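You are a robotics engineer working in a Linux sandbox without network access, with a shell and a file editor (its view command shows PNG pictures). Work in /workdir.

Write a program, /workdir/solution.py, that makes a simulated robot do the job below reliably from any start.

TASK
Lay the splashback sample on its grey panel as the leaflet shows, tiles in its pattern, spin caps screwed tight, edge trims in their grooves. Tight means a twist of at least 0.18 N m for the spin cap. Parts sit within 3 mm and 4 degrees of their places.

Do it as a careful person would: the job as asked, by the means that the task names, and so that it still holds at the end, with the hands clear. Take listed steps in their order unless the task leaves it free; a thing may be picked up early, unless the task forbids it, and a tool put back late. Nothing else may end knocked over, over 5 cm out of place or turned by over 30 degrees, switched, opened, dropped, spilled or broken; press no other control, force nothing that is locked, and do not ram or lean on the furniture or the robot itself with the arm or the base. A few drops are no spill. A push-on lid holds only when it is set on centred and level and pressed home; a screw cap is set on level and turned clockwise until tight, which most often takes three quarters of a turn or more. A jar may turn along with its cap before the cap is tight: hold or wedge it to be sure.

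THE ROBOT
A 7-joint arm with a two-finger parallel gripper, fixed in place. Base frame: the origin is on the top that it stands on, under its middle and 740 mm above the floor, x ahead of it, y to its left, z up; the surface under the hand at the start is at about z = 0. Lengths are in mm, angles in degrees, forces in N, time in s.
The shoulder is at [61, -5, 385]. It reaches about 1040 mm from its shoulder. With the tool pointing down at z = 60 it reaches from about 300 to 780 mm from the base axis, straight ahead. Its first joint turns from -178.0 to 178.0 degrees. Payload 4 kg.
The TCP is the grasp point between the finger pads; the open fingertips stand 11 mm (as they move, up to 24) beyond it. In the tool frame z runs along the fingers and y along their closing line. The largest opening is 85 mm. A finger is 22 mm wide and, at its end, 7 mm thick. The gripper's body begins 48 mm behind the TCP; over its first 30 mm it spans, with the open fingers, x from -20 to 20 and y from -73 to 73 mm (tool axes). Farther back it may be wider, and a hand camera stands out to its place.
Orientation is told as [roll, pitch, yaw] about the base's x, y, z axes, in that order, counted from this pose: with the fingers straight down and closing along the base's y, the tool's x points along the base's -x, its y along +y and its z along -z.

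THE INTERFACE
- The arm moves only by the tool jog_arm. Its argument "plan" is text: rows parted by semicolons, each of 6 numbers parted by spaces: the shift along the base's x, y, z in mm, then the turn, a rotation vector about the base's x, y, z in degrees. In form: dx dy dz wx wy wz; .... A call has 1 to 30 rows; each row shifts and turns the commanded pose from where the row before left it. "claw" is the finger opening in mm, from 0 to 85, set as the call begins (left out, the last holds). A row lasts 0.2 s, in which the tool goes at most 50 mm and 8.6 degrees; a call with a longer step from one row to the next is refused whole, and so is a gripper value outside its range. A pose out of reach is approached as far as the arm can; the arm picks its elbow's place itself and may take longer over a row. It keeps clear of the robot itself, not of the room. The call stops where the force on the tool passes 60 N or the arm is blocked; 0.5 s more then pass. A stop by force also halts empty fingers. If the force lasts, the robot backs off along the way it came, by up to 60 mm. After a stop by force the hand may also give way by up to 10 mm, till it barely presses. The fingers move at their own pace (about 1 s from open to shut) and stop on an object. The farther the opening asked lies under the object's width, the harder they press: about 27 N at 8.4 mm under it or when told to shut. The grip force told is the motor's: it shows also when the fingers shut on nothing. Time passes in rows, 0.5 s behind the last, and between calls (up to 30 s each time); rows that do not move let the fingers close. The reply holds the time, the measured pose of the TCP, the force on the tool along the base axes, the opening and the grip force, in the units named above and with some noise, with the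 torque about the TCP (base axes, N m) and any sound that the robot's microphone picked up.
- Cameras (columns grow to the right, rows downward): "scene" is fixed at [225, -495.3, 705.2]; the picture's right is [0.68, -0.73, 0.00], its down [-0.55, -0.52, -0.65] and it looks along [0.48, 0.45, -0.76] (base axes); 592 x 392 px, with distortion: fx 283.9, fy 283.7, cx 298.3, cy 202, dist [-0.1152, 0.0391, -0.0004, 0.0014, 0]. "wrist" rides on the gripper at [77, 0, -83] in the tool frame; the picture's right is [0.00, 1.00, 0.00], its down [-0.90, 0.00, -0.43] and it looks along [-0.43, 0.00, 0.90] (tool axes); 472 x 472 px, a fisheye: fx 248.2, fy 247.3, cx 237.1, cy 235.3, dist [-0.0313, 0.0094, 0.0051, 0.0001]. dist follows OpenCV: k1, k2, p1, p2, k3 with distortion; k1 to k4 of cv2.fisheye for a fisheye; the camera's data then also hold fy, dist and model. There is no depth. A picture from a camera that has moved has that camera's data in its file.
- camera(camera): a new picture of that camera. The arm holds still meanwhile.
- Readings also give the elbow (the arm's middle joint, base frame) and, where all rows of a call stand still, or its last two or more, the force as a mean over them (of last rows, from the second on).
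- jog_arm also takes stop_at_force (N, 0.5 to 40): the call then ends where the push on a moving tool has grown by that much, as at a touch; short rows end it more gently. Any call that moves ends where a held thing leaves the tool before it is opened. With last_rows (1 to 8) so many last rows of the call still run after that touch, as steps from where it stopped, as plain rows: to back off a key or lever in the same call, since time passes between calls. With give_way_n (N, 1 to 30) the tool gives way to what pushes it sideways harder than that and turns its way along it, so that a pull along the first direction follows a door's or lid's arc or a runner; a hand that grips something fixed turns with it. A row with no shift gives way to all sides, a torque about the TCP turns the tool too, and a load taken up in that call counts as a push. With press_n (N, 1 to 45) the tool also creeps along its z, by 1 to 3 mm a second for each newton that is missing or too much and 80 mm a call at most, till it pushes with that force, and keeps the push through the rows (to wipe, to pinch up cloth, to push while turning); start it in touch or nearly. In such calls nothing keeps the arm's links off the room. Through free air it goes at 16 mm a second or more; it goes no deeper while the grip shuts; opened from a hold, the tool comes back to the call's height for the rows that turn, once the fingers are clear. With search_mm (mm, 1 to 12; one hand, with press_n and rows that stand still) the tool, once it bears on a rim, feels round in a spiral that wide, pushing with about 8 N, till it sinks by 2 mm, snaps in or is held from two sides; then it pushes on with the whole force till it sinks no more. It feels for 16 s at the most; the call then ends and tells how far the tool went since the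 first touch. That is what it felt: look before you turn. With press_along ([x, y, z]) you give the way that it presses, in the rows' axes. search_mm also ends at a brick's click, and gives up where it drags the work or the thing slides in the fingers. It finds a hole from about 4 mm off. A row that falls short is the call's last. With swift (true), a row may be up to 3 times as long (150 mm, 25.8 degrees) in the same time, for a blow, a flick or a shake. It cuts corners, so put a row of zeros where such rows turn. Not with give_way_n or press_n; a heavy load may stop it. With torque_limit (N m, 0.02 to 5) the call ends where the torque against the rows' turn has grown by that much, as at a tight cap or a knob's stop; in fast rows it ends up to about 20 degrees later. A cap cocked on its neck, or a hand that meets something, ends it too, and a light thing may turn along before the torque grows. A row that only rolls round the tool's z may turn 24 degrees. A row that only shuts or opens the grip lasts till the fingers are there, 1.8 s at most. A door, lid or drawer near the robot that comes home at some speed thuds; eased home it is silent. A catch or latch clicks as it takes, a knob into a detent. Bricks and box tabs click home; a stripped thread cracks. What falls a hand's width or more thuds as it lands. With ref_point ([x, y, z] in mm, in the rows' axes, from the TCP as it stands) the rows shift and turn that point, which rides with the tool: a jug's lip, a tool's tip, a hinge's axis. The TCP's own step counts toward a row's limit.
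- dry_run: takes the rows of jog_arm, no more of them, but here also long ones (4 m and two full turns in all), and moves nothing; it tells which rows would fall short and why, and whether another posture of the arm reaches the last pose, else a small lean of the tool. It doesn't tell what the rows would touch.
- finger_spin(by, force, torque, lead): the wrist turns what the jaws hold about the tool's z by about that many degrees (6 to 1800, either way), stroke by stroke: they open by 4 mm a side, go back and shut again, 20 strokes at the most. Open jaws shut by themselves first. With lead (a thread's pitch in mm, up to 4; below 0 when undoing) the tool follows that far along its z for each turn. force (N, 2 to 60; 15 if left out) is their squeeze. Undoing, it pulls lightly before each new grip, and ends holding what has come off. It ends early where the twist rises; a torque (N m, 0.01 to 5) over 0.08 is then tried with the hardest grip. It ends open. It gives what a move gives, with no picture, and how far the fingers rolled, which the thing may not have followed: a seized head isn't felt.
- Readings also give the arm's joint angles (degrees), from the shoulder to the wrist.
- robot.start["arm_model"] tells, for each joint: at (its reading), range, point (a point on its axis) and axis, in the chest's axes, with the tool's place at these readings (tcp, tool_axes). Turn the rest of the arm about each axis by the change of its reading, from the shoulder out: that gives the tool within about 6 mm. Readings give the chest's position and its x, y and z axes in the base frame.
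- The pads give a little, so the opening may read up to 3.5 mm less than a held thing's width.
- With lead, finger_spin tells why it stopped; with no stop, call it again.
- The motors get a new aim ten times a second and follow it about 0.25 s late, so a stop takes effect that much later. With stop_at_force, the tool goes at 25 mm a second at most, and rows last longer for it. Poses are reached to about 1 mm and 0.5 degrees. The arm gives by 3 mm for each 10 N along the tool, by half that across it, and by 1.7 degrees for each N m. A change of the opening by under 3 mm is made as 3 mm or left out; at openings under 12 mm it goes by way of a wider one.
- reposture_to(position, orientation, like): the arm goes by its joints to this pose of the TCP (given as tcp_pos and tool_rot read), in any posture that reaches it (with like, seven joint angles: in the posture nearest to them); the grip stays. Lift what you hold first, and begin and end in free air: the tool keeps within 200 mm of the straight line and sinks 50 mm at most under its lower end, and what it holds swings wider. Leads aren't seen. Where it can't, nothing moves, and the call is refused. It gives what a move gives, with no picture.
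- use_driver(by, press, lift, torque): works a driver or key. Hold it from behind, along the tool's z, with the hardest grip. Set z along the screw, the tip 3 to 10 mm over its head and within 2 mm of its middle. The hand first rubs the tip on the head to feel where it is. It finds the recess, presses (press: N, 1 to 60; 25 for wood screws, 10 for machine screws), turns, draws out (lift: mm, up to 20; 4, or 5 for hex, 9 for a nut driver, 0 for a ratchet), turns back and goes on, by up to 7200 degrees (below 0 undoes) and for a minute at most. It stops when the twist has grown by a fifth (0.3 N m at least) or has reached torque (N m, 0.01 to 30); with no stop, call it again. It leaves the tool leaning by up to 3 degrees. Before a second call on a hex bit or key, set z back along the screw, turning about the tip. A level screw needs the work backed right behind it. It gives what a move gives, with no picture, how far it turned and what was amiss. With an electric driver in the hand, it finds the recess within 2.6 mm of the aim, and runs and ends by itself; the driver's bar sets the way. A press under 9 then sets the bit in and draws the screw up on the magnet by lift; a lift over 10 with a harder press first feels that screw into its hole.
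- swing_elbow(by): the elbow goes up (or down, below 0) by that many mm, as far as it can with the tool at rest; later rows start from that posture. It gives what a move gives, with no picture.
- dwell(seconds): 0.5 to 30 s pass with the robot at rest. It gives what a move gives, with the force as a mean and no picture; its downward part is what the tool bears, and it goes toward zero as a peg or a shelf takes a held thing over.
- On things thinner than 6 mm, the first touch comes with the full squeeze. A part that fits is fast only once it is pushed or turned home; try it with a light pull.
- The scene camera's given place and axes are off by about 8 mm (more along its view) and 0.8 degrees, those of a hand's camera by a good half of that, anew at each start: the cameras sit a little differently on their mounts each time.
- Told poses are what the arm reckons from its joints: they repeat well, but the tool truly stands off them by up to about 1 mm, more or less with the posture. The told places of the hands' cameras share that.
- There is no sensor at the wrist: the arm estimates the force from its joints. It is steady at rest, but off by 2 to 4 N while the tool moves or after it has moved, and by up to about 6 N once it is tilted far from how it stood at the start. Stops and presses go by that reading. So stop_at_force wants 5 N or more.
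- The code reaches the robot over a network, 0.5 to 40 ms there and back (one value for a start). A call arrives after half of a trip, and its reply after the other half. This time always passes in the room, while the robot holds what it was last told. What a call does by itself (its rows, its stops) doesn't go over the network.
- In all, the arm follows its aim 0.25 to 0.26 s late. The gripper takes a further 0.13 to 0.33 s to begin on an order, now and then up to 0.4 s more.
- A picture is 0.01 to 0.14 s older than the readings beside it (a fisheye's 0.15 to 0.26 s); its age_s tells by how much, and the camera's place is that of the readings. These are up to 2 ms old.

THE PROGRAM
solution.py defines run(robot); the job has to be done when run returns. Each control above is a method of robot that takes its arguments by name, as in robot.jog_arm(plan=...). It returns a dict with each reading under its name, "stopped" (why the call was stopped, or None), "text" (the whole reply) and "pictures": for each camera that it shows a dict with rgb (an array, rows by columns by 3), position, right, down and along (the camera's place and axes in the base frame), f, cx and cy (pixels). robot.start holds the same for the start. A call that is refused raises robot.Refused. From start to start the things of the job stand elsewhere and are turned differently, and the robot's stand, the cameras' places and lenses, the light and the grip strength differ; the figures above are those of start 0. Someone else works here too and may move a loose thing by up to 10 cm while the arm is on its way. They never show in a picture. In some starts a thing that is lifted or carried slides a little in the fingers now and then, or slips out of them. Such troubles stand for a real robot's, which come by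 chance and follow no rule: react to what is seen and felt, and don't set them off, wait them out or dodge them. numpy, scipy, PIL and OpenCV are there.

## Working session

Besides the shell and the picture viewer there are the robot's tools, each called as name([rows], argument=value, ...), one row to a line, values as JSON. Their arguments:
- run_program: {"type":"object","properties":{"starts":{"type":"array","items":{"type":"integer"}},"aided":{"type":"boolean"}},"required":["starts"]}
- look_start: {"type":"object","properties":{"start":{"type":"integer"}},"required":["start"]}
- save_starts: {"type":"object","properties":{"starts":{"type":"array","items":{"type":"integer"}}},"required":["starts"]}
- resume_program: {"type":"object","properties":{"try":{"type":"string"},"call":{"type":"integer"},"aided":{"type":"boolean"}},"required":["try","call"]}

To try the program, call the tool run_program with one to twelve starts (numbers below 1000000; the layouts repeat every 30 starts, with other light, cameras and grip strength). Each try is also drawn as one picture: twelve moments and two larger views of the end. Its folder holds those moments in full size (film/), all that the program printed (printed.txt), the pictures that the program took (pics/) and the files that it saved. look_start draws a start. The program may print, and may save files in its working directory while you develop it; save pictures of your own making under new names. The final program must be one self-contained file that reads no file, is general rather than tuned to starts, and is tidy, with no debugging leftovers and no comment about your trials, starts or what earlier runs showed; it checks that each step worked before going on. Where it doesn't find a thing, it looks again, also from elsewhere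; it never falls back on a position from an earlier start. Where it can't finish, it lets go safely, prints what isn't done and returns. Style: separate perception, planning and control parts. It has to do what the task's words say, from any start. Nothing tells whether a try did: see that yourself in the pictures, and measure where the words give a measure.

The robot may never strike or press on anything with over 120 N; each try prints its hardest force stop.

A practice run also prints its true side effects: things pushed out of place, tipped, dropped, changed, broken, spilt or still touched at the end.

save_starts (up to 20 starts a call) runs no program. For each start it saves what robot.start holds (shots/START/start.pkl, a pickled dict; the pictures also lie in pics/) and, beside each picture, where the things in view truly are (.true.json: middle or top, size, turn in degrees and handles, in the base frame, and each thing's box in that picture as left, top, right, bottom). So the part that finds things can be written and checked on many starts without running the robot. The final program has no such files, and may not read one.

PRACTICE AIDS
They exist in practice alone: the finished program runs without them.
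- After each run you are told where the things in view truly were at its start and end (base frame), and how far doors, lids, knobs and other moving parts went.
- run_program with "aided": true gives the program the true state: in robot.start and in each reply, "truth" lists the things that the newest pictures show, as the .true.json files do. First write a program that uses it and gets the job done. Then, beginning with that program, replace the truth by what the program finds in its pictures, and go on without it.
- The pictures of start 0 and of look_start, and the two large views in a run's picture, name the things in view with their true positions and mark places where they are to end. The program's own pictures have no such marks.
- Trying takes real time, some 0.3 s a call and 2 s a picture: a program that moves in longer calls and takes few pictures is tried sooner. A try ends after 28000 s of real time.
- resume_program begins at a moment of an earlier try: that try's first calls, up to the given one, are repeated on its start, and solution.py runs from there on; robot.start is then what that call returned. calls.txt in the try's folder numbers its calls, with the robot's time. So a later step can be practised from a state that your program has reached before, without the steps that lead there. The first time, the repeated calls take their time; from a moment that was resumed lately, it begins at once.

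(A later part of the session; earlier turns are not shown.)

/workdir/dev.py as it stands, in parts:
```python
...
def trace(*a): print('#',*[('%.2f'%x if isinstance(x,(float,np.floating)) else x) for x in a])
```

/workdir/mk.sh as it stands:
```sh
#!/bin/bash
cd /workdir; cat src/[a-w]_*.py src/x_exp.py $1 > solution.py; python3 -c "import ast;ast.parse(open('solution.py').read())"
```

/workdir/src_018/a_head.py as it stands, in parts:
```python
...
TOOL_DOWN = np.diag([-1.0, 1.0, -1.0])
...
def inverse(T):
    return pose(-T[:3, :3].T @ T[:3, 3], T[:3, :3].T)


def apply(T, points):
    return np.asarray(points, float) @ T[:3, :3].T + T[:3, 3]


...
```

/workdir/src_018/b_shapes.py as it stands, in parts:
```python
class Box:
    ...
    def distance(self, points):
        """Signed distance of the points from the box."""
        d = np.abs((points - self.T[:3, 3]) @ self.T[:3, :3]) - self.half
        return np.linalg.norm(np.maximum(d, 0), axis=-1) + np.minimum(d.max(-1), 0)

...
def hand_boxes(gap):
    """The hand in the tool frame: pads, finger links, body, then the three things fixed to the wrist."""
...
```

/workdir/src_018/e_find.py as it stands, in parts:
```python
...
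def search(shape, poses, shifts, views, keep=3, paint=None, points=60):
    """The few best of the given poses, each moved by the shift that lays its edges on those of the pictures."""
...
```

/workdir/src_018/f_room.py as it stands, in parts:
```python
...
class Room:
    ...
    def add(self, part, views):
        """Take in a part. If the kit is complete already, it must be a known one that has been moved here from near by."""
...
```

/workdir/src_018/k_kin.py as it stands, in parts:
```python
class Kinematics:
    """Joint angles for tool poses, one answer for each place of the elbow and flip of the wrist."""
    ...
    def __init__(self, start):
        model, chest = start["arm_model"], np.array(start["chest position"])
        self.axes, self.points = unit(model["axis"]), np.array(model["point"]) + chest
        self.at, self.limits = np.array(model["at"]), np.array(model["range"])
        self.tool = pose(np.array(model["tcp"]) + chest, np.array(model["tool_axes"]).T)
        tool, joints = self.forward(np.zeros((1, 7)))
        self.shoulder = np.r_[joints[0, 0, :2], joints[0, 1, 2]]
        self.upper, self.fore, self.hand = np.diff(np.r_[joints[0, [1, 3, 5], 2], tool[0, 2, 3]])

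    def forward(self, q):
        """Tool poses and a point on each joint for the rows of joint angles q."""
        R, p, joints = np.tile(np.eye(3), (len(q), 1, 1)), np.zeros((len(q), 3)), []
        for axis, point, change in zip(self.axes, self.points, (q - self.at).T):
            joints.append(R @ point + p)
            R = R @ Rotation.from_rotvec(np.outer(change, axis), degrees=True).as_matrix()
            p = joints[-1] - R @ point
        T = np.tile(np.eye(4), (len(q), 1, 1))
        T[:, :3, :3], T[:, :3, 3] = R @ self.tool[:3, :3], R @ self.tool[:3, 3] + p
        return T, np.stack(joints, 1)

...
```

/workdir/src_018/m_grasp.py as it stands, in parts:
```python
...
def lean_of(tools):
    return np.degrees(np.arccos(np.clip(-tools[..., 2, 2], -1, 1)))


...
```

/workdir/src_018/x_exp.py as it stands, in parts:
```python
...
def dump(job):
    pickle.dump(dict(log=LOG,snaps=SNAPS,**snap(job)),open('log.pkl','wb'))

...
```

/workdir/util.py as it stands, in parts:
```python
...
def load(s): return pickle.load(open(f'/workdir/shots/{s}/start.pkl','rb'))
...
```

```bash
cd /workdir && for s in 171 176 177 151 162; do echo "=== $s"; grep -v "pic\|^#" runs/018_start$s/trace.txt | grep -B2 -A2 REFUSED | cut -c1-175 | head -24; done
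```

```text
=== 171
   173 repo 307.8 [241.8, 239.3, 110.3] [0.0, -0.2, -143.1] F [-1.0, 0.6, 0.9] M 0.06 g 14.8 20.8 [52, 35, 0, 134, 0, 11, -15]   
   174 repo 311.9 [189.7, 368.0, 116.1] [-14.3, -0.1, 167.9] F [0.4, 0.0, -0.1] M -0.02 g 14.8 20.7 [60, 37, -12, 131, -65, -5, -15]   
   REFUSED reposture_to [ 92. 327. 110.] [  67.   39.  -24.  128. -134.  -21.  -10.] it found no way there; nothing moved
   176 repo 315.4 [134.8, 459.1, 95.0] [-1.1, -46.1, 150.6] F [2.5, 1.1, 0.3] M 0.14 g 14.8 20.8 [51, 57, -1, 108, -69, 49, -19]   
   179 jog_ 317.5 [135.3, 460.4, 73.6] [-0.5, -46.2, 150.2] F [2.3, 0.8, 1.7] M 0.16 g 14.8 20.6    
=== 176
   208 jog_ 342.4 [405.5, -210.0, 81.1] [-0.2, 53.5, 96.6] F [0.1, -2.3, -1.4] M 0.03 g 14.8 32.8    
   211 repo 346.9 [290.4, -192.3, 104.0] [6.6, 21.4, 69.7] F [0.7, -0.9, 0.0] M -0.09 g 14.8 32.8 [-20, 41, -2, 131, -124, -27, 32]   
   REFUSED reposture_to [ 375. -203.   96.] [-31.  39.  -0. 131. -82.  -2. -12.] it found no way there; nothing moved
   REFUSED reposture_to [ 430. -229.  109.] [-27.  40.  -1. 127. -64.  -9. -25.] it found no way there; nothing moved
   214 repo 349.9 [439.4, -227.6, 103.4] [-15.3, 9.0, 66.4] F [-0.3, -1.1, 0.8] M 0.11 g 14.8 33.1 [-24, 41, 2, 124, -83, -7, -3]   
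   215 repo 353.5 [478.7, -224.6, 112.7] [-15.8, -2.8, 69.0] F [1.7, -1.8, -2.3] M 0.06 g 14.8 32.9 [-31, 41, 1, 117, -43, 10, -37]   
=== 177
   20 repo 31.6 [221.9, 221.9, 105.6] [0.2, 0.2, 150.9] F [1.5, -1.1, 0.9] M -0.04 g 85.1 0.1 [54, 35, 0, 139, 4, 6, -87]   
   23 repo 34.2 [233.6, 266.3, 105.7] [0.1, 0.3, 135.9] F [0.6, 0.5, -0.6] M 0.0 g 85.1 0.0 [58, 37, 2, 131, -4, 12, -96]   
   REFUSED reposture_to [103. 247. 187.] [ 80.  18.  -0. 139.  -0.  23.  85.] it found no way there; nothing moved
   27 repo 42.4 [75.0, 282.0, 186.9] [-0.1, 0.0, -44.9] F [-1.1, -1.0, 0.0] M -0.06 g 85.1 0.2 [58, 25, -36, 133, 30, 30, 17]   
   30 repo 45.3 [103.0, 417.5, 187.2] [-0.2, 0.0, -44.9] F [0.0, -1.0, 0.6] M -0.11 g 85.1 0.0 [66, 35, -26, 108, 22, 42, 31]   
--
   1181 jog_ 1994.2 [388.0, 234.7, 85.0] [-0.2, 20.0, 134.2] F [0.0, 0.5, -4.3] M -0.14 g 12.0 36.1    
   1182 jog_ 1995.7 [388.4, 235.4, 131.4] [-0.2, 20.0, 134.2] F [0.9, -0.6, -3.0] M 0.02 g 12.0 36.0    
   REFUSED reposture_to [509.  22. 211.] [39. 58. -0. 99. 61. 80. 20.] it found no way there; nothing moved
   1188 repo 2001.3 [410.4, 248.3, 147.8] [-0.1, -0.1, 134.0] F [-0.6, -1.3, -2.5] M 0.01 g 12.0 35.3 [36, 37, 1, 109, -1, 34, -80]   
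   1189 repo 2007.9 [478.5, -41.4, 147.3] [-0.2, 0.1, -148.5] F [0.1, 1.9, -2.9] M -0.05 g 12.0 35.9 [-6, 37, 0, 111, -1, 33, 38]   
--
   1346 jog_ 2253.3 [375.5, 245.2, 82.1] [-0.1, 21.4, 135.1] F [0.6, 0.2, -2.7] M -0.15 g 12.0 35.9    
   1347 jog_ 2254.9 [376.3, 245.6, 129.6] [-0.1, 21.4, 135.2] F [0.0, 0.3, -2.5] M 0.04 g 12.0 36.0    
   REFUSED reposture_to [509.  19. 210.] [38. 58. -0. 99. 61. 79. 21.] it found no way there; nothing moved
   REFUSED reposture_to [ 457. -211.  210.] [ 12.  53.  -0. 128.  94.  69.  -2.] it found no way there; nothing moved
   REFUSED reposture_to [ 507. -211.  239.] [ 7. 57.  0. 89. 60. 84. 30.] it found no way there; nothing moved
   1355 jog_ 2258.6 [376.0, 245.2, 130.1] [-0.1, 21.4, 135.2] F [-0.4, 0.7, -2.7] M 0.01 g 12.0 35.8     
   REFUSED reposture_to [509.  19. 210.] [38. 58. -0. 99. 61. 79. 21.] it found no way there; nothing moved
   REFUSED reposture_to [ 457. -211.  210.] [ 12.  53.   0. 128.  94.  69.  -2.] it found no way there; nothing moved
   REFUSED reposture_to [ 507. -211.  239.] [ 7. 57. -0. 89. 60. 84. 31.] it found no way there; nothing moved
   1363 jog_ 2262.3 [376.0, 245.2, 130.1] [-0.1, 21.4, 135.2] F [-0.4, 0.7, -2.6] M 0.01 g 12.0 35.6     
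   REFUSED reposture_to [509.  19. 210.] [38. 58. -0. 99. 61. 79. 21.] it found no way there; nothing moved
   REFUSED reposture_to [ 457. -211.  210.] [ 12.  53.   0. 128.  94.  69.  -2.] it found no way there; nothing moved
=== 151
   307 repo 517.2 [250.7, 228.8, 139.7] [-0.1, -0.2, -170.7] F [0.1, 1.2, -2.3] M 0.11 g 50.1 21.6 [50, 30, 1, 134, -2, 17, -38]   
   308 repo 521.3 [370.1, 210.4, 149.6] [-16.3, 0.2, 139.4] F [1.0, 1.9, -3.0] M 0.07 g 50.1 21.7 [21, 30, -11, 135, -56, 0, -14]   
   REFUSED reposture_to [338.  43. 140.] [ -13.   32.  -28.  136. -134.  -21.   34.] it found no way there; nothing moved
   310 repo 524.3 [275.1, 154.9, 151.9] [-21.7, -10.5, -175.1] F [0.2, 1.3, -1.8] M 0.29 g 50.1 21.8 [-11, 35, -27, 137, -24, 20, 13]   
   311 repo 527.0 [218.4, 97.9, 136.7] [-36.1, 10.6, -133.3] F [-0.3, 0.4, -0.6] M 0.24 g 50.1 21.9 [-42, 51, -40, 140, 6, 23, 52]   
   REFUSED reposture_to [258.  10. 115.] [-80.  71. -66. 142.  70.  35.  49.] it found no way there; nothing moved
   313 jog_ 527.7 [218.3, 97.9, 137.5] [-36.0, 10.6, -133.3] F [-0.2, 1.0, -0.2] M 0.24 g 50.1 21.5    
   318 repo 533.6 [241.5, 208.6, 137.7] [-23.8, 11.3, -121.7] F [0.7, 0.4, -2.5] M 0.13 g 50.1 21.8 [1, 39, -26, 138, -41, 15, 78]   
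--
   669 repo 1160.8 [304.5, 150.6, 147.7] [0.0, 0.0, 141.2] F [-0.2, 1.2, -1.7] M 0.07 g 50.1 21.1 [33, 28, 2, 135, -3, 17, -67]   
   670 repo 1165.2 [393.0, 175.6, 158.8] [-17.0, -4.7, 116.0] F [-1.0, -0.7, -2.0] M 0.14 g 50.1 21.7 [13, 29, -13, 135, -61, -2, -28]   
   REFUSED reposture_to [332.  75. 148.] [  -7.   31.  -29.  136. -138.  -22.   31.] it found no way there; nothing moved
   REFUSED reposture_to [377. 147. 148.] [  10.   33.  -28.  135. -100.  -23.   -3.] it found no way there; nothing moved
   673 repo 1168.8 [309.8, 191.2, 155.1] [-1.9, -7.9, 110.1] F [0.7, 0.6, -1.8] M 0.07 g 50.1 21.6 [31, 27, 1, 134, -28, 18, -74]   
   674 repo 1171.4 [236.7, 137.8, 146.9] [13.2, 5.5, 103.2] F [0.6, 0.8, -1.0] M 0.05 g 50.1 21.9 [38, 30, 1, 134, -2, 31, -112]   
=== 162
   69 repo 149.4 [414.2, 242.0, 116.6] [0.1, 0.2, -75.6] F [0.3, 0.0, -0.3] M -0.1 g 14.7 24.6 [34, 41, 0, 110, 0, 28, 70]   
   70 repo 152.9 [129.1, 462.6, 116.7] [-0.3, 0.0, -60.3] F [0.8, -0.3, -0.5] M -0.01 g 14.7 23.5 [68, 46, -21, 101, 25, 37, 17]   
   REFUSED reposture_to [129. 459. 110.] [ 66.  44.  -0. 124.  74. -25. -22.] it found no way there; nothing moved
   72 repo 159.9 [136.7, 473.1, 104.6] [0.2, 30.0, -0.2] F [0.1, -0.4, -0.6] M -0.23 g 14.7 23.6 [62, 55, -4, 90, -30, 53, 138]   
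   75 jog_ 162.1 [137.3, 471.9, 82.4] [0.2, 30.0, -0.2] F [-1.1, 0.7, 0.7] M -0.01 g 14.7 24.2    
--
   1333 repo 2423.1 [479.6, 27.7, 171.2] [0.2, -0.1, 107.8] F [-0.7, 0.1, -2.5] M -0.05 g 24.8 23.6 [5, 34, 2, 110, -2, 37, -74]   
   1334 repo 2426.9 [487.4, 332.2, 163.0] [-26.7, 10.5, 143.6] F [-0.3, -0.5, -1.3] M 0.28 g 24.8 23.8 [40, 38, 0, 117, -42, -4, -30]   
   REFUSED reposture_to [375. 347. 182.] [ 75.  41.  -0. 123. -91. -44.  22.] it found no way there; nothing moved
   REFUSED reposture_to [325. 397. 156.] [ 70.  50. -20. 115. -95. -61.  22.] it found no way there; nothing moved
   REFUSED reposture_to [400. 422. 156.] [ 74.  49.  -0. 108. -98. -45.  33.] it found no way there; nothing moved
   1338 jog_ 2427.8 [487.0, 333.0, 175.0] [-26.7, 10.5, 143.6] F [0.0, -0.5, -1.0] M 0.17 g 24.8 23.4    
   1343 repo 2433.6 [333.3, 387.8, 155.5] [0.3, 45.6, -150.6] F [-0.4, -0.3, 0.2] M 0.35 g 24.8 23.8 [75, 44, 1, 136, -44, -46, -1]   
```

```bash
cd /workdir && cat dev.py | head -60; cat > rf.py <<'EOF'
import re,sys,glob,pickle,numpy as np
from dev import *
rows=[]
import util
K=None
for f in sorted(glob.glob('runs/018_start*/trace.txt')):
    L=pickle.load(open(f.replace('trace.txt','log.pkl'),'rb'))['log']; J=[e['state']['joint angles'] for e in L]; del L
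    q=None
    for line in open(f):
        m=re.match(r'\s+pic (\d+)',line)
        if m: q=np.array(J[int(m.group(1))],float); continue
        if 'REFUSED' in line:
            v=re.findall(r'\[([^\]]*)\]',line); g=np.array(v[1].split(),float)
            rows.append((f[14:17],0,q,g)); continue
        if re.match(r'\s+\d+ repo',line):
            v=re.findall(r'\[([^\]]*)\]',line); g=np.array(v[3].split(','),float)
            rows.append((f[14:17],1,q,g)); q=g; continue
        if re.match(r'\s+\d+ jog',line) and 'claw' not in line: q=None
pickle.dump(rows,open('refusals.pkl','wb'))
print(len(rows),sum(r[1]==0 for r in rows))
EOF
python3 rf.py
```

```text
import glob,pickle,json,time,sys
from util import rd,save,mont,bright,grid,cam,Cam,load
exec(''.join(open(f).read() for f in sorted(glob.glob('/workdir/src/[a-w]_*.py'))))
np.set_printoptions(precision=2,suppress=True,linewidth=170)
def toolT(s): return pose(s['tcp_pos'],Rotation.from_euler('xyz',s['tool_rot'],degrees=True).as_matrix()@TOOL_DOWN)
def mkview(l,o): return View(l['pic'],toolT(l['state']),round(min(85,l['state']['finger_gap'])),o)
NOM=pose([77.2,0,-83.1],np.array([[0,1,0],[-0.9027,0,-0.4303],[-0.4303,0,0.9027]]).T)
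def fview(path,gap=85,mount=np.eye(4)):
    d=json.load(open(path+'.json')); d['rgb']=rd(path+'.png'); o=Optics(); o.mount=mount; v=View(d,np.eye(4),gap,o); return View(d,v.told@inverse(NOM),gap,o)
def draw(view,items,k=3,crop=None,g=0.7,pad=25):
    im=cv2.resize(bright(view.rgb.astype(np.uint8),g),None,fx=k,fy=k,interpolation=cv2.INTER_CUBIC); allp=[]
    for shape,T in items:
        e=shape.visible(inverse(T)[:3,:3]@view.pose[:3,3]+inverse(T)[:3,3]); p=view.project(apply(T,e[:,0])); allp.append(p)
        for u in (p+0.5)*k-0.5:
            if 0<=u[0]<im.shape[1]-1 and 0<=u[1]<im.shape[0]-1: im[int(round(u[1])),int(round(u[0]))]=(0,255,0) if k<5 else (0,255,0); cv2.circle(im,(int(round(u[0])),int(round(u[1]))),1 if k>4 else 0,(0,255,0),-1)
    if crop:
        c=(np.mean([allp[0].min(0),allp[0].max(0)],0)*k).astype(int) if len(allp[0]) else np.array([236*k]*2); h=crop*k//2
        im=cv2.copyMakeBorder(im,h,h,h,h,0); c=np.clip(c,0,472*k-1); im=im[c[1]:c[1]+2*h,c[0]:c[0]+2*h]
    return im
def ortho(view,T,x,y,res):
    a,b=np.meshgrid(np.arange(x[0],x[1],res),np.arange(y[1],y[0],-res))
    return np.clip(cv2.remap(view.rgb,view.project(apply(T,np.stack([a,b,0*a],-1))).astype(np.float32),None,cv2.INTER_CUBIC),0,255).astype(np.uint8)
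def getrun(s,run=None):
    d=sorted(glob.glob(f'/workdir/runs/{run or "*"}_start{s}/log.pkl'))[-1]; R=pickle.load(open(d,'rb'))
    o=R['optics']=Optics(); o.mount=R.get('mount',np.eye(4)); R['views']=[mkview(l,o) for l in R['log']]
    for v,l in zip(R['views'],R['log']): v.tag=l['tag']
    if 'grey' in R: o.grey=R['grey']
    elif 'panel' in R: o.grey=chroma(shade([v for v in R['views'] if v.tag=='cal'],apply(R['panel'],lattice(range(-140,141,10),range(-70,71,10),[0]))))
    return R
def truth(s):
    out={}
    for c in ('scene','wrist'):
        for t in json.load(open(f'/workdir/shots/{s%30}/pics/000_{c}.true.json'))['things']: out[(t['name'],tuple(t['centre']))]=t
    return list(out.values())
def mosaic(V,T,x,y,res):
    a,b=np.meshgrid(np.arange(x[0],x[1],res),np.arange(y[1],y[0],-res)); P=apply(T,np.stack([a,b,0*a],-1)); out=np.zeros(a.shape+(3,),np.uint8); best=np.full(a.shape,1e9)
    for v in V:
        px=v.project(P).astype(np.float32); d=np.linalg.norm(P-v.pose[:3,3],axis=-1)+1e6*(cv2.remap(v.clear,px,None,cv2.INTER_LINEAR)<0.99); m=d<best; best[m]=d[m]
        out[m]=np.clip(cv2.remap(v.rgb,px,None,cv2.INTER_CUBIC),0,255)[m]
    return out
def jobat(run,s,key):
    R=pickle.load(open(f'/workdir/runs/{run}_start{s}/log.pkl','rb')); S=R['snaps'][key] if key is not None else R
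    st=pickle.load(open(f'/workdir/shots/{int(s)%30}/start.pkl','rb'))
    class P: start=st
    job=Job(P()); r=job.room; r.panel,r.leaflet,r.unexplored=S['panel'],S['leaflet'],0.0; r.trays=list(zip((TILE_TRAY,PARTS_TRAY),S['trays']))
    job.slots=slots_for({(-1, -1): 'green', (-1, 0): 'cream', (-1, 1): 'blue', (0, -1): 'cream', (0, 0): 'blue', (0, 1): 'green', (1, -1): 'blue', (1, 0): 'green', (1, 1): 'cream'})
    job.arm.optics.mount,job.arm.optics.grey=S['mount'],S['grey']
    for k,T,sc,sl in S['parts']:
        p=Part(k,T,sc); p.slot=next((x for x in job.slots if x.name==sl),None); r.parts.append(p)
    job.log=R['log']; job.view=lambda i: mkview(R['log'][i],job.arm.optics)
    return job
def trace(*a): print('#',*[('%.2f'%x if isinstance(x,(float,np.floating)) else x) for x in a])
2792 114
```

```bash
cd /workdir && cat > rf2.py <<'EOF'
from dev import *
rows=pickle.load(open('refusals.pkl','rb'))
K=Kinematics(pickle.load(open('shots/0/start.pkl','rb')))
out=[];seen=set()
for s,ok,a,b in rows:
    if a is None: continue
    key=(s,ok,tuple((a/4).round()),tuple((b/4).round()))
    if key in seen: continue
    seen.add(key)
    q=np.linspace(a,b,41); T,J=K.forward(q); p=T[:,:3,3]
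    sink=min(p[0,2],p[-1,2])-p[:,2].min()
    d=p[-1]-p[0]; t=np.clip((p-p[0])@d/(d@d+1e-9),0,1); dev=np.linalg.norm(p-p[0]-t[:,None]*d,axis=1).max()
    out.append((s,ok,sink,dev,p[:,2].min(),a,b))
for o in out:
    if not o[1]: print(o[0],'sink %.0f dev %.0f zmin %.0f'%o[2:5],o[5].round().astype(int),o[6].astype(int))
good=[o for o in out if o[1]]
print(len(good)); 
for o in sorted(good,key=lambda o:-o[2])[:10]: print('ok',o[0],'sink %.0f dev %.0f zmin %.0f'%o[2:5],o[5].round().astype(int),o[6].astype(int))
print(np.sort([o[3] for o in good])[-8:])
EOF
python3 rf2.py
```

```text
151 sink 0 dev 48 zmin 141 [ 21  30 -11 135 -56   0 -14] [ -13   32  -28  136 -134  -21   34]
151 sink 0 dev 22 zmin 115 [-42  51 -40 140   6  23  52] [-80  71 -66 142  70  35  49]
151 sink 0 dev 37 zmin 147 [ 13  29 -13 135 -61  -2 -28] [  -7   31  -29  136 -138  -22   31]
151 sink 0 dev 8 zmin 146 [ 13  29 -13 135 -61  -2 -28] [  10   33  -28  135 -100  -23   -3]
158 sink 0 dev 1 zmin 79 [ -81   54    3  118  -12   49 -138] [ -86   55    0  123   -8   43 -139]
158 sink 0 dev 2 zmin 80 [ -81   54    3  118  -12   49 -138] [ -73   56   18  124  -25   47 -120]
158 sink 0 dev 2 zmin 80 [ -82   54    2  118  -12   49 -138] [ -73   56   18  124  -25   47 -120]
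158 sink 0 dev 2 zmin 80 [ -81   55    2  118  -12   49 -139] [ -73   56   18  124  -25   47 -120]
162 sink 9 dev 70 zmin 105 [ 68  46 -21 101  25  37  17] [ 66  44   0 124  74 -25 -22]
162 sink 0 dev 39 zmin 159 [ 40  38   0 117 -42  -4 -30] [ 75  41   0 123 -91 -44  22]
162 sink 1 dev 65 zmin 151 [ 40  38   0 117 -42  -4 -30] [ 70  50 -20 115 -95 -61  22]
162 sink 0 dev 48 zmin 158 [ 40  38   0 117 -42  -4 -30] [ 74  49   0 108 -98 -45  33]
171 sink 0 dev 12 zmin 113 [ 60  37 -12 131 -65  -5 -15] [  67   39  -24  128 -134  -21  -10]
174 sink 22 dev 26 zmin 66 [  13   72  -14  133 -114   52 -148] [  49   46    0  130 -118   26   -8]
174 sink 6 dev 25 zmin 81 [  13   72  -14  133 -114   52 -148] [ 42  49   0 110 -55  35 -37]
174 sink 7 dev 30 zmin 80 [  13   72  -14  133 -114   52 -148] [ 49  47   0 120 -71  30 -27]
174 sink 6 dev 28 zmin 88 [  13   67  -16  135 -113   51 -151] [ 42  49   0 110 -55  35 -37]
174 sink 13 dev 24 zmin 77 [  13   67  -16  135 -113   51 -151] [  49   46    0  130 -118   26   -8]
174 sink 6 dev 27 zmin 87 [  13   67  -16  135 -113   51 -151] [ 49  47   0 120 -71  30 -27]
174 sink 6 dev 29 zmin 89 [  13   67  -16  135 -113   51 -151] [ 42  49   0 110 -55  35 -38]
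174 sink 13 dev 23 zmin 78 [  13   67  -16  135 -113   51 -151] [  49   46    0  130 -117   26   -8]
176 sink 1 dev 13 zmin 97 [ -20   41   -2  131 -124  -27   32] [-31  39   0 131 -82  -2 -12]
176 sink 2 dev 14 zmin 103 [ -20   41   -2  131 -124  -27   32] [-27  40  -1 127 -64  -9 -25]
177 sink 0 dev 12 zmin 106 [ 58  37   2 131  -4  12 -96] [ 80  18   0 139   0  23  85]
177 sink 1 dev 28 zmin 130 [  58   40   11  116   27   29 -120] [39 58  0 99 61 80 20]
177 sink 1 dev 23 zmin 130 [  62   41   12  116   28   30 -123] [38 58  0 99 61 79 21]
177 sink 1 dev 21 zmin 130 [  62   41   12  116   28   30 -123] [ 12  53   0 128  94  69  -2]
177 sink 0 dev 56 zmin 130 [  62   41   12  116   28   30 -123] [ 7 57  0 89 60 84 30]
177 sink 0 dev 23 zmin 130 [  62   41   12  116   28   30 -123] [38 57  0 99 61 79 22]
2326
ok 151 sink 25 dev 28 zmin 162 [ -30   46   69  117  -54   57 -143] [-22  19   1 136  -1  24 -66]
ok 176 sink 25 dev 83 zmin 67 [ 11  40  -1 127   1  14 -61] [ 26  59   2 119 -65 -51   2]
ok 158 sink 25 dev 29 zmin 162 [ -71   46   70  118  -54   57 -145] [-64  20   2 134  -2  26 -68]
ok 170 sink 24 dev 30 zmin 82 [  9  37   2 127  -4  16 -94] [-19  62   0  93 -36  71 -57]
ok 175 sink 23 dev 29 zmin 54 [ 71  41  -3 115   5  24 141] [ 24  70 -30 101 -14  50 142]
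ok 170 sink 21 dev 29 zmin 87 [  6  36   0 130  -1  14  -5] [-45  58 -55 115  53  38 141]
ok 162 sink 20 dev 31 zmin 58 [-30  41   1 137 -13   2  -6] [ -18   61   19   70  -22   52 -141]
ok 162 sink 20 dev 42 zmin 64 [-20  40   1 138 -16   3 -30] [-32  60   0  70   0  50 -61]
ok 175 sink 17 dev 18 zmin 169 [49 39 -2 94  1 47 39] [ 24  33 -61 136  50  38 145]
ok 175 sink 16 dev 21 zmin 65 [ 23  70 -30 101 -13  51 141] [ 77  67  -1  74 -12  84 -11]
[72.82 74.61 75.36 81.86 82.84 84.37 90.69 97.81]
```

```bash
cd /workdir && cat > rf3.py <<'EOF'
from dev import *
rows=pickle.load(open('refusals.pkl','rb'))
st=pickle.load(open('shots/0/start.pkl','rb')); print(st['arm_model']['range'])
ims=[]
for i,j in ((4,5),(4,6),(5,6)):
    im=np.full((560,560,3),255,np.uint8)
    for g in range(-180,181,45):
        c=int(280+g*1.5); cv2.line(im,(c,0),(c,559),(225,225,225) if g else (120,120,120)); cv2.line(im,(0,c),(559,c),(225,225,225) if g else (120,120,120))
    for want in (1,0):
        for s,ok,a,b in rows:
            if ok==want: cv2.circle(im,(int(280+b[i]*1.5),int(280-b[j]*1.5)),2 if ok else 4,(0,0,200) if ok else (255,0,0),-1)
    cv2.putText(im,f'x=q{i+1} y=q{j+1}',(5,20),0,0.6,(0,0,0)); ims.append(im)
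cv2.imwrite('v/rf.png',np.hstack(ims)[...,::-1])
EOF
python3 rf3.py
```

```text
[[-175.0, 175.0], [-126.0, 126.0], [-175.0, 175.0], [2.0, 145.0], [-175.0, 175.0], [-117.0, 117.0], [-175.0, 175.0]]
```

View /workdir/v/rf.png

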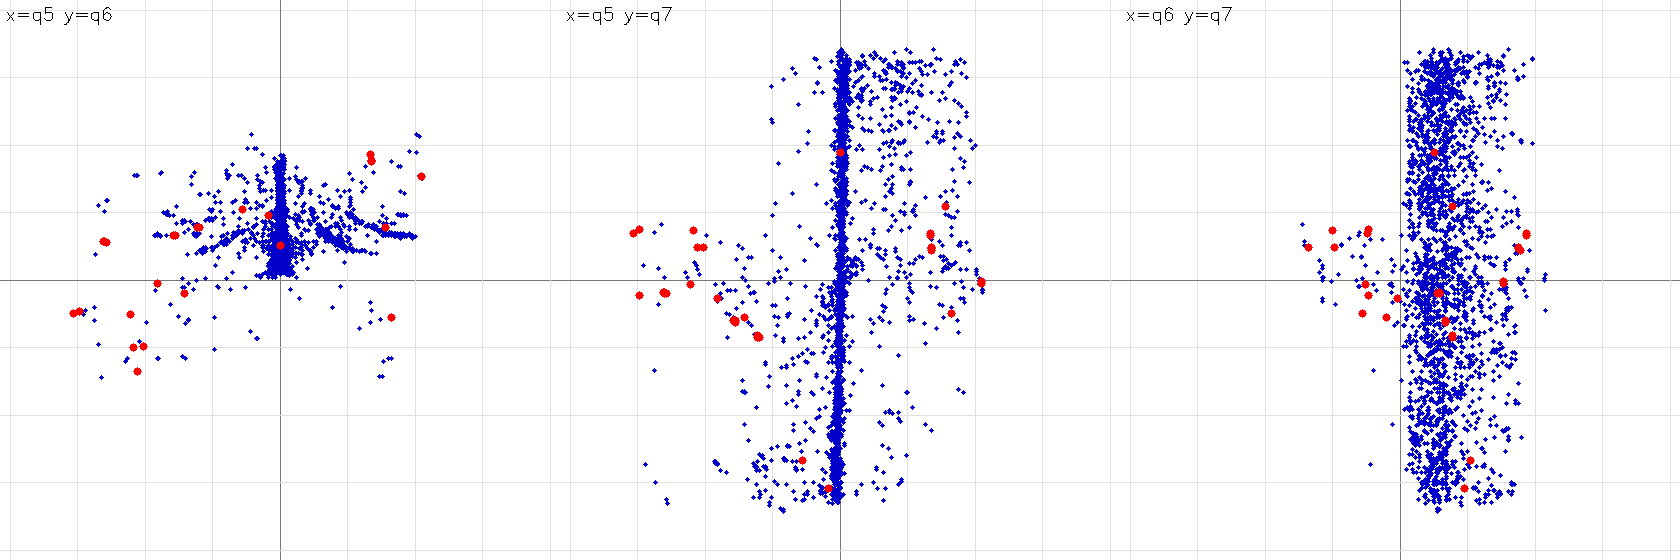

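```bash
cd /workdir && cat > e9.py <<'EOF'
PAIRS=[([21,30,-11,135,-56,0,-14],[-13,32,-28,136,-134,-21,34]),([13,29,-13,135,-61,-2,-28],[10,33,-28,135,-100,-23,-3]),
([68,46,-21,101,25,37,17],[66,44,0,124,74,-25,-22]),([40,38,0,117,-42,-4,-30],[75,41,0,123,-91,-44,22]),
([60,37,-12,131,-65,-5,-15],[67,39,-24,128,-134,-21,-10]),([13,67,-16,135,-113,51,-151],[42,49,0,110,-55,35,-37]),
([13,67,-16,135,-113,51,-151],[49,46,0,130,-118,26,-8]),([-20,41,-2,131,-124,-27,32],[-31,39,0,131,-82,-2,-12]),
([62,41,12,116,28,30,-123],[38,58,0,99,61,79,21]),([62,41,12,116,28,30,-123],[12,53,0,128,94,69,-2])]
def run(robot):
    K=Kinematics(robot.start); cur=[np.array(robot.start['joint angles'],float)]
    def go(q,like=True,say=''):
        T=K.forward(np.array(q,float)[None])[0][0]; ang=Rotation.from_matrix(T[:3,:3]@TOOL_DOWN).as_euler('xyz',degrees=True)
        try:
            s=robot.reposture_to(position=T[:3,3].tolist(),orientation=ang.tolist(),**({'like':list(map(float,q))} if like else {}))
        except robot.Refused as e:
            print(say,'REFUSED',np.round(q).astype(int),e,file=OUT); return False
        cur[0]=np.array(s['joint angles']); 
        if say: print(say,'ok',np.round(q).astype(int),'off',np.round(cur[0]-q).astype(int),s['stopped'] or '',file=OUT)
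        return True
    def creep(q,step=20):
        a=cur[0].copy(); n=int(np.abs(q-a).max()/step)+1
        return sum(not go(a+(q-a)*(k+1)/n) for k in range(n))
    for a,b in PAIRS:
        a,b=np.array(a,float),np.array(b,float)
        p=K.forward(np.array([a,b]))[0][:,:3,3]; bear=np.degrees(np.arctan2(p[:,1],p[:,0]-60)).max()
        a[0]+=-55-bear; b[0]+=-55-bear
        up=a.copy(); up[1]-=22; c=cur[0].copy(); c[1]=min(c[1],20); creep(c,40); creep(up,35); creep(a,35)
        print('== at',np.round(cur[0]).astype(int),'wanted',a.round(),file=OUT)
        if go(b,say=' direct'): continue
        print('   ',go(a+(b-a)*0.5,say=' half') and go(b,say=' rest'),file=OUT)
        if np.abs(cur[0]-b).max()>15:
            print('    creep refusals',creep(b,12),np.round(cur[0]-b).astype(int),file=OUT)
    OUT.flush()
EOF
./mk.sh e9.py
```

```text
(no output)
```

run_program(starts=[0], aided=true)

```text
start 0: the program ran to its end; ended at 164 s after 67 calls; force stops 0; side effects: none; picture: runs/019_start0/film.png
truly, at the start (base frame, mm): cement backer panel middle [261.0, 118.0, 12.0], turned -80.0 degrees; green splashback tile middle [73.0, 483.0, 5.0], turned 75.0 degrees; cream splashback tile middle [212.0, 445.0, 14.0], turned 0.0 degrees; blue splashback tile middle [212.0, 362.0, 14.0], turned 0.0 degrees; cream splashback tile middle [325.0, 445.0, 14.0], turned 0.0 degrees; blue splashback tile middle [325.0, 362.0, 14.0], turned 0.0 degrees; green splashback tile middle [325.0, 528.0, 14.0], turned 0.0 degrees; blue splashback tile middle [438.0, 362.0, 14.0], turned 0.0 degrees; green splashback tile middle [471.0, 527.0, 14.0], turned 14.0 degrees; cream splashback tile middle [438.0, 445.0, 14.0], turned 0.0 degrees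; spacer post middle [209.0, -146.0, 31.0], turned -27.0 degrees; spacer post middle [423.0, -279.0, 31.0], turned -51.0 degrees; spacer post middle [313.0, -143.0, 31.0], turned -145.0 degrees; spacer post middle [509.0, -226.0, 27.0], turned 49.0 degrees; short edge trim middle [280.0, -287.0, 23.0], turned 0.0 degrees; short edge trim middle [423.0, -165.0, 22.0], turned 89.0 degrees
truly, at the end (base frame, mm): cement backer panel middle [261.0, 118.0, 12.0], turned -80.0 degrees; green splashback tile middle [73.0, 483.0, 5.0], turned 75.0 degrees; cream splashback tile middle [212.0, 445.0, 14.0], turned 0.0 degrees; blue splashback tile middle [212.0, 362.0, 14.0], turned 0.0 degrees; cream splashback tile middle [325.0, 445.0, 14.0], turned 0.0 degrees; blue splashback tile middle [325.0, 362.0, 14.0], turned 0.0 degrees; green splashback tile middle [325.0, 528.0, 14.0], turned 0.0 degrees; blue splashback tile middle [438.0, 362.0, 14.0], turned 0.0 degrees; green splashback tile middle [471.0, 527.0, 14.0], turned 14.0 degrees; cream splashback tile middle [438.0, 445.0, 14.0], turned 0.0 degrees; spacer post middle [209.0, -146.0, 31.0], turned -27.0 degrees; spacer post middle [423.0, -279.0, 31.0], turned -51.0 degrees; spacer post middle [313.0, -143.0, 31.0], turned -145.0 degrees; spacer post middle [509.0, -226.0, 27.0], turned 49.0 degrees; short edge trim middle [280.0, -287.0, 23.0], turned 0.0 degrees; short edge trim middle [423.0, -165.0, 22.0], turned 89.0 degrees
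```

```bash
cd /workdir && cat runs/019_start0/trace.txt | cut -c1-170
```

```text
== at [-69  30 -12 135 -61   0  -8] wanted [-68.  30. -11. 135. -56.   0. -14.]
 direct ok [-102   32  -28  136 -134  -21   34] off [-1  0  0  0  0  0  0] 
== at [-71  29 -15 135 -65  -3 -24] wanted [-69.  29. -13. 135. -61.  -2. -28.]
 direct ok [ -72   33  -28  135 -100  -23   -3] off [ 2 -1  3  0  0  2  0] 
== at [-68  46 -20 101  23  37  18] wanted [-69.  46. -21. 101.  25.  37.  17.]
 direct ok [-71  44   0 124  74 -25 -22] off [-1  0 -1  0  0  0  1] 
== at [-63  38   0 117 -35  -4 -37] wanted [-63.  38.   0. 117. -42.  -4. -30.]
 direct ok [-28  41   0 123 -91 -44  22] off [2 0 2 0 0 1 0] 
== at [-80  37 -12 131 -60  -6 -21] wanted [-80.  37. -12. 131. -65.  -5. -15.]
 direct ok [ -73   39  -24  128 -134  -21  -10] off [ 0  0  0  0  1  0 -1] 
== at [-107   67  -15  135 -113   52 -151] wanted [-108.   67.  -16.  135. -113.   51. -151.]
 direct ok [-79  49   0 110 -55  35 -37] off [0 0 0 0 0 1 0] 
== at [-106   67  -14  135 -112   53 -152] wanted [-108.   67.  -16.  135. -113.   51. -151.]
 direct ok [ -72   46    0  130 -118   26   -8] off [-1  0 -1  0 -1 -1  1] 
== at [ -43   41   -3  131 -124  -27   32] wanted [ -43.   41.   -2.  131. -124.  -27.   32.]
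 direct ok [-54  39   0 131 -82  -2 -12] off [ 1  0  1  0 -3  0  3] 
== at [ -31   41   11  116   29   30 -124] wanted [ -30.   41.   12.  116.   28.   30. -123.]
 direct ok [-54  58   0  99  61  79  21] off [-1  0 -1  0  0  1  0] 
== at [ -31   41   11  116   28   30 -123] wanted [ -30.   41.   12.  116.   28.   30. -123.]
 direct ok [-80  53   0 128  94  69  -2] off [ 1  0  2  0  0 -1 -1] 
```

```bash
cd /workdir && cat > rf4.py <<'EOF'
import re
from dev import *
rows=pickle.load(open('refusals.pkl','rb'))
gaps=[]
for f in sorted(glob.glob('runs/018_start*/trace.txt')):
    g=(85,0)
    for line in open(f):
        if 'REFUSED' in line or re.match(r'\s+\d+ repo',line): gaps.append(g)
        m=re.search(r' g ([\d.]+) ([-\d.]+)',line)
        if m: g=(float(m.group(1)),float(m.group(2)))
K=Kinematics(pickle.load(open('shots/0/start.pkl','rb')))
out=[];seen=set()
for (s,ok,a,b),g in zip(rows,gaps):
    if a is None or not (5<g[0]<60 and g[1]>10): continue
    key=(s,ok,tuple((a/4).round()),tuple((b/4).round()))
    if key in seen: continue
    seen.add(key)
    q=np.linspace(a,b,31); T,J=K.forward(q); p=T[:,:3,3]
    lean=lean_of(T); 
    up=np.einsum('nij,j->ni',T[:,:3,:3].transpose(0,2,1),Z)   # gravity in the tool frame
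    ang=lambda u,v: np.degrees(np.arccos(np.clip(u@v,-1,1)))
    tip=ang(up,up[0]); end=tip[-1]; excess=np.max(ang(up,up[0])+ang(up,up[-1]))-end
    # how near the body of the hand comes to where the TCP was
    near=min(min(bx.distance(apply(inverse(t),p[0])) for bx in hand_boxes(round(g[0]))[-5:]) for t in T)
    out.append((s,ok,g[0],lean[0],lean[-1],lean.max(),end,tip.max(),excess,near,np.linalg.norm(p[-1]-p[0])))
fmt='%s ok%d gap %4.0f lean %3.0f %3.0f max %3.0f | tip end %3.0f max %3.0f excess %3.0f | near %3.0f dist %3.0f'
for o in out:
    if not o[1]: print(fmt%o)
good=[o for o in out if o[1]]; print(len(good))
for k in (6,8):
    for o in sorted(good,key=lambda o:-o[k])[:8]: print(fmt%o)
    print()
for o in sorted(good,key=lambda o:o[9])[:8]: print(fmt%o)
EOF
python3 rf4.py
```

```text
151 ok0 gap   50 lean  16   1 max  17 | tip end  16 max  16 excess   1 | near  68 dist 175
151 ok0 gap   50 lean  37  32 max  39 | tip end  40 max  40 excess   3 | near  68 dist 101
151 ok0 gap   50 lean  18   0 max  18 | tip end  19 max  19 excess   1 | near  68 dist 125
151 ok0 gap   50 lean  18  13 max  18 | tip end  11 max  11 excess   1 | near  59 dist  41
162 ok0 gap   15 lean   1  30 max  30 | tip end  30 max  30 excess   7 | near  42 dist  10
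162 ok0 gap   25 lean  28  46 max  46 | tip end  42 max  42 excess   2 | near  68 dist 109
162 ok0 gap   25 lean  28  46 max  46 | tip end  42 max  42 excess   4 | near  61 dist 167
162 ok0 gap   25 lean  28  46 max  46 | tip end  42 max  42 excess   3 | near  57 dist 113
171 ok0 gap   15 lean  15   1 max  15 | tip end  14 max  14 excess   1 | near  67 dist 105
174 ok0 gap   27 lean  60  28 max  60 | tip end  88 max  89 excess  27 | near  51 dist  12
174 ok0 gap   27 lean  60  28 max  60 | tip end  88 max  91 excess  38 | near  51 dist  48
174 ok0 gap   27 lean  60  28 max  60 | tip end  88 max  90 excess  34 | near  39 dist  35
174 ok0 gap   27 lean  60  28 max  60 | tip end  88 max  91 excess  38 | near  43 dist  50
174 ok0 gap   27 lean  60  28 max  60 | tip end  88 max  89 excess  27 | near  38 dist  25
174 ok0 gap   27 lean  60  28 max  60 | tip end  88 max  90 excess  33 | near  26 dist  40
174 ok0 gap   27 lean  60  28 max  60 | tip end  88 max  91 excess  37 | near  42 dist  51
174 ok0 gap   27 lean  60  28 max  60 | tip end  88 max  89 excess  28 | near  37 dist  26
176 ok0 gap   15 lean  22  10 max  22 | tip end  26 max  26 excess   1 | near  58 dist  86
176 ok0 gap   15 lean  22  18 max  22 | tip end  26 max  26 excess   1 | near  63 dist 142
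177 ok0 gap   12 lean  20  70 max  70 | tip end  90 max  90 excess  28 | near  35 dist 257
177 ok0 gap   12 lean  21  69 max  69 | tip end  90 max  90 excess  29 | near  33 dist 276
177 ok0 gap   12 lean  21  69 max  69 | tip end  90 max  90 excess  34 | near  37 dist 469
177 ok0 gap   12 lean  21  69 max  69 | tip end  90 max  90 excess  29 | near  47 dist 489
177 ok0 gap   12 lean  21  68 max  68 | tip end  90 max  90 excess  29 | near  34 dist 277
575
175 ok1 gap   15 lean  53  46 max  53 | tip end 100 max 100 excess  30 | near  39 dist  82
178 ok1 gap   15 lean  41  57 max  57 | tip end  99 max  99 excess  34 | near  58 dist  13
178 ok1 gap   15 lean  41  57 max  57 | tip end  98 max  98 excess  34 | near  59 dist  13
177 ok1 gap   12 lean  21  69 max  69 | tip end  90 max  90 excess  34 | near  37 dist 473
174 ok1 gap   26 lean  26  27 max  27 | tip end  53 max  53 excess  19 | near  66 dist 134
162 ok1 gap   25 lean  41  70 max  70 | tip end  52 max  52 excess   2 | near  67 dist 198
171 ok1 gap   15 lean  15  46 max  46 | tip end  47 max  47 excess   0 | near   7 dist 100
177 ok1 gap   12 lean  71  43 max  71 | tip end  47 max  47 excess   1 | near  38 dist 145

177 ok1 gap   12 lean  21  69 max  69 | tip end  90 max  90 excess  34 | near  37 dist 473
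178 ok1 gap   15 lean  41  57 max  57 | tip end  99 max  99 excess  34 | near  58 dist  13
178 ok1 gap   15 lean  41  57 max  57 | tip end  98 max  98 excess  34 | near  59 dist  13
175 ok1 gap   15 lean  53  46 max  53 | tip end 100 max 100 excess  30 | near  39 dist  82
174 ok1 gap   26 lean  26  27 max  27 | tip end  53 max  53 excess  19 | near  66 dist 134
175 ok1 gap   25 lean  33   0 max  33 | tip end  33 max  38 excess  17 | near  68 dist 332
176 ok1 gap   50 lean  10  10 max  17 | tip end   0 max   8 excess  14 | near  63 dist 239
159 ok1 gap   50 lean  10   9 max  16 | tip end   1 max   7 excess  13 | near  64 dist 262

159 ok1 gap   50 lean   9  10 max  10 | tip end   0 max   0 excess   0 | near -23 dist 110
174 ok1 gap   50 lean  10  10 max  10 | tip end   1 max   1 excess   0 | near -21 dist 106
176 ok1 gap   50 lean  26  26 max  26 | tip end   0 max   0 excess   0 | near -11 dist 110
151 ok1 gap   15 lean  20  20 max  20 | tip end   1 max   1 excess   1 | near  -8 dist 152
171 ok1 gap   15 lean  15  46 max  46 | tip end  47 max  47 excess   0 | near   7 dist 100
171 ok1 gap   15 lean   0  28 max  28 | tip end  28 max  28 excess   0 | near   8 dist 151
162 ok1 gap   25 lean  43  27 max  43 | tip end  18 max  18 excess   0 | near  16 dist 142
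151 ok1 gap   50 lean  15  34 max  34 | tip end  26 max  26 excess   0 | near  17 dist  88
```

```bash
cd /workdir && grep -n "reposture" runs/018_start171/calls.txt | sed -n 1,200p | awk -F: '$1>170 && $1<180' | cut -c1-300; grep -n "" runs/018_start162/calls.txt | sed -n 68,74p | cut -c1-300
cat > e9.py <<'EOF'
def run(robot):
    st=pickle.loads(base64.b64decode(START)); K=Kinematics(st); s=robot.dwell(seconds=0.5); cur=[np.array(s['joint angles'],float)]
    print('at',cur[0],s['tcp_pos'],s['finger_gap'],file=OUT)
    def go(q,like=True,say='',dz=0):
        T=K.forward(np.array(q,float)[None])[0][0]; ang=Rotation.from_matrix(T[:3,:3]@TOOL_DOWN).as_euler('xyz',degrees=True)
        try:
            s=robot.reposture_to(position=(T[:3,3]+Z*dz).tolist(),orientation=ang.tolist(),**({'like':list(map(float,q))} if like else {}))
        except robot.Refused as e:
            print(say,'REFUSED',np.round(q).astype(int),e,file=OUT); return False
        cur[0]=np.array(s['joint angles']); 
        print(say,'ok',np.round(q).astype(int),'off',np.round(cur[0]-q).astype(int),s['stopped'] or '',s['t'],file=OUT)
        return True
    a=cur[0].copy(); b=np.array([66,44,0,124,74,-25,-22.])
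    def back():
        if np.abs(cur[0]-a).max()>4: go(a,say='  back')
    for k in range(3): go(b,say='direct'); back()
    for dq in (5,-30): go(b+np.array([dq,0,0,0,0,0,0]),say='q1%+d'%dq); back()
    go(b,say='higher',dz=60); back()
    go(a+(b-a)*0.5,say='half'); go(b,say='rest'); back()
    go(a+(b-a)*0.75,say='3/4'); go(b,say='rest'); back()
    go(b,False,say='no like'); back()
    robot.jog_arm(plan='0 0 0 0 0 0',claw=85.0); robot.dwell(seconds=1)
    go(b,say='empty'); back()
    OUT.flush()
EOF
python3 - <<'EOF'
import pickle,base64
st=pickle.load(open('/workdir/shots/12/start.pkl','rb'))
d={k:st[k] for k in ('arm_model','chest position')}
open('/workdir/e9.py','a').write('START=%r\n'%base64.b64encode(pickle.dumps(d)))
EOF
./mk.sh e9.py
```

```text
171:171 302.2 s reposture_to
172:172 304.7 s reposture_to
173:173 307.8 s reposture_to
174:174 311.9 s reposture_to
175:175 315.4 s reposture_to
68:68 146.5 s reposture_to
69:69 149.4 s reposture_to
70:70 152.9 s reposture_to
71:71 159.9 s reposture_to
72:72 160.9 s dwell
73:73 160.9 s camera
74:74 162.1 s jog_arm
```

resume_program(try="018_start162", call=70, aided=true)

```text
start 162: the program ran to its end; ended at 171 s after 19 calls; force stops 0; side effects: none; picture: runs/020_start162/film.png
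truly, at the start (base frame, mm): cement backer panel middle [314.0, 72.0, 12.0], turned -92.0 degrees; green splashback tile middle [250.0, 560.0, 10.0], turned 125.0 degrees; cream splashback tile middle [257.0, 399.0, 14.0], turned 2.0 degrees; blue splashback tile middle [259.0, 316.0, 14.0], turned 2.0 degrees; cream splashback tile middle [370.0, 403.0, 14.0], turned 2.0 degrees; blue splashback tile middle [372.0, 320.0, 14.0], turned 2.0 degrees; green splashback tile middle [367.0, 486.0, 14.0], turned 2.0 degrees; blue splashback tile middle [485.0, 323.0, 14.0], turned 2.0 degrees; green splashback tile middle [493.0, 513.0, 14.0], turned -158.0 degrees; cream splashback tile middle [483.0, 406.0, 14.0], turned 2.0 degrees; spacer post middle [263.0, -232.0, 31.0], turned -90.0 degrees; spacer post middle [476.0, -187.0, 31.0], turned -63.0 degrees; spacer post middle [394.0, -127.0, 21.0], turned 0.0 degrees; spacer post middle [487.0, -331.0, 31.0], turned 161.0 degrees; short edge trim middle [333.0, -324.0, 23.0], turned 0.0 degrees; short edge trim middle [577.0, -278.0, 6.0], turned -93.0 degrees
truly, at the end (base frame, mm): cement backer panel middle [314.0, 72.0, 12.0], turned -92.0 degrees; green splashback tile middle [250.0, 560.0, 10.0], turned 125.0 degrees; cream splashback tile middle [257.0, 399.0, 14.0], turned 2.0 degrees; blue splashback tile middle [259.0, 316.0, 14.0], turned 2.0 degrees; cream splashback tile middle [370.0, 403.0, 14.0], turned 2.0 degrees; blue splashback tile middle [372.0, 320.0, 14.0], turned 2.0 degrees; green splashback tile middle [367.0, 486.0, 14.0], turned 2.0 degrees; blue splashback tile middle [485.0, 323.0, 14.0], turned 2.0 degrees; green splashback tile middle [493.0, 513.0, 14.0], turned -158.0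 degrees; cream splashback tile middle [483.0, 406.0, 14.0], turned 2.0 degrees; spacer post middle [263.0, -232.0, 31.0], turned -90.0 degrees; spacer post middle [476.0, -187.0, 31.0], turned -63.0 degrees; spacer post middle [134.0, 436.0, 22.0], turned 55.0 degrees; spacer post middle [487.0, -331.0, 31.0], turned 161.0 degrees; short edge trim middle [333.0, -324.0, 23.0], turned 0.0 degrees; short edge trim middle [577.0, -278.0, 6.0], turned -93.0 degrees
```

```bash
cd /workdir && cat $(ls -d runs/020*)/trace.txt | cut -c1-170
```

```text
at [ 67.8  46.5 -20.8 101.4  25.   36.8  16.8] [129.4, 462.5, 116.7] 14.7
direct REFUSED [ 66  44   0 124  74 -25 -22] it found no way there; nothing moved
direct REFUSED [ 66  44   0 124  74 -25 -22] it found no way there; nothing moved
direct REFUSED [ 66  44   0 124  74 -25 -22] it found no way there; nothing moved
q1+5 REFUSED [ 71  44   0 124  74 -25 -22] it found no way there; nothing moved
q1-30 REFUSED [ 36  44   0 124  74 -25 -22] it found no way there; nothing moved
higher REFUSED [ 66  44   0 124  74 -25 -22] it found no way there; nothing moved
half ok [ 67  45 -10 113  50   6  -3] off [ 0  0  0  0 -3  0  3]  156.2
rest ok [ 66  44   0 124  74 -25 -22] off [-2  0 -4  0 -2  2  2]  159.1
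  back REFUSED [ 68  46 -21 101  25  37  17] it found no way there; nothing moved
3/4 ok [ 66  45  -5 118  62 -10 -12] off [-1  0 -1  0 -3  0  3]  160.5
rest ok [ 66  44   0 124  74 -25 -22] off [-2  0 -4  0  0  3  1]  161.9
  back REFUSED [ 68  46 -21 101  25  37  17] it found no way there; nothing moved
no like ok [ 66  44   0 124  74 -25 -22] off [-4  0 -6  0 -1  4  2]  162.7
  back REFUSED [ 68  46 -21 101  25  37  17] it found no way there; nothing moved
empty ok [ 66  44   0 124  74 -25 -22] off [-2  0 -4  0  0  3  1]  167.0
  back ok [ 68  46 -21 101  25  37  17] off [0 0 0 0 0 0 0]  170.7
```

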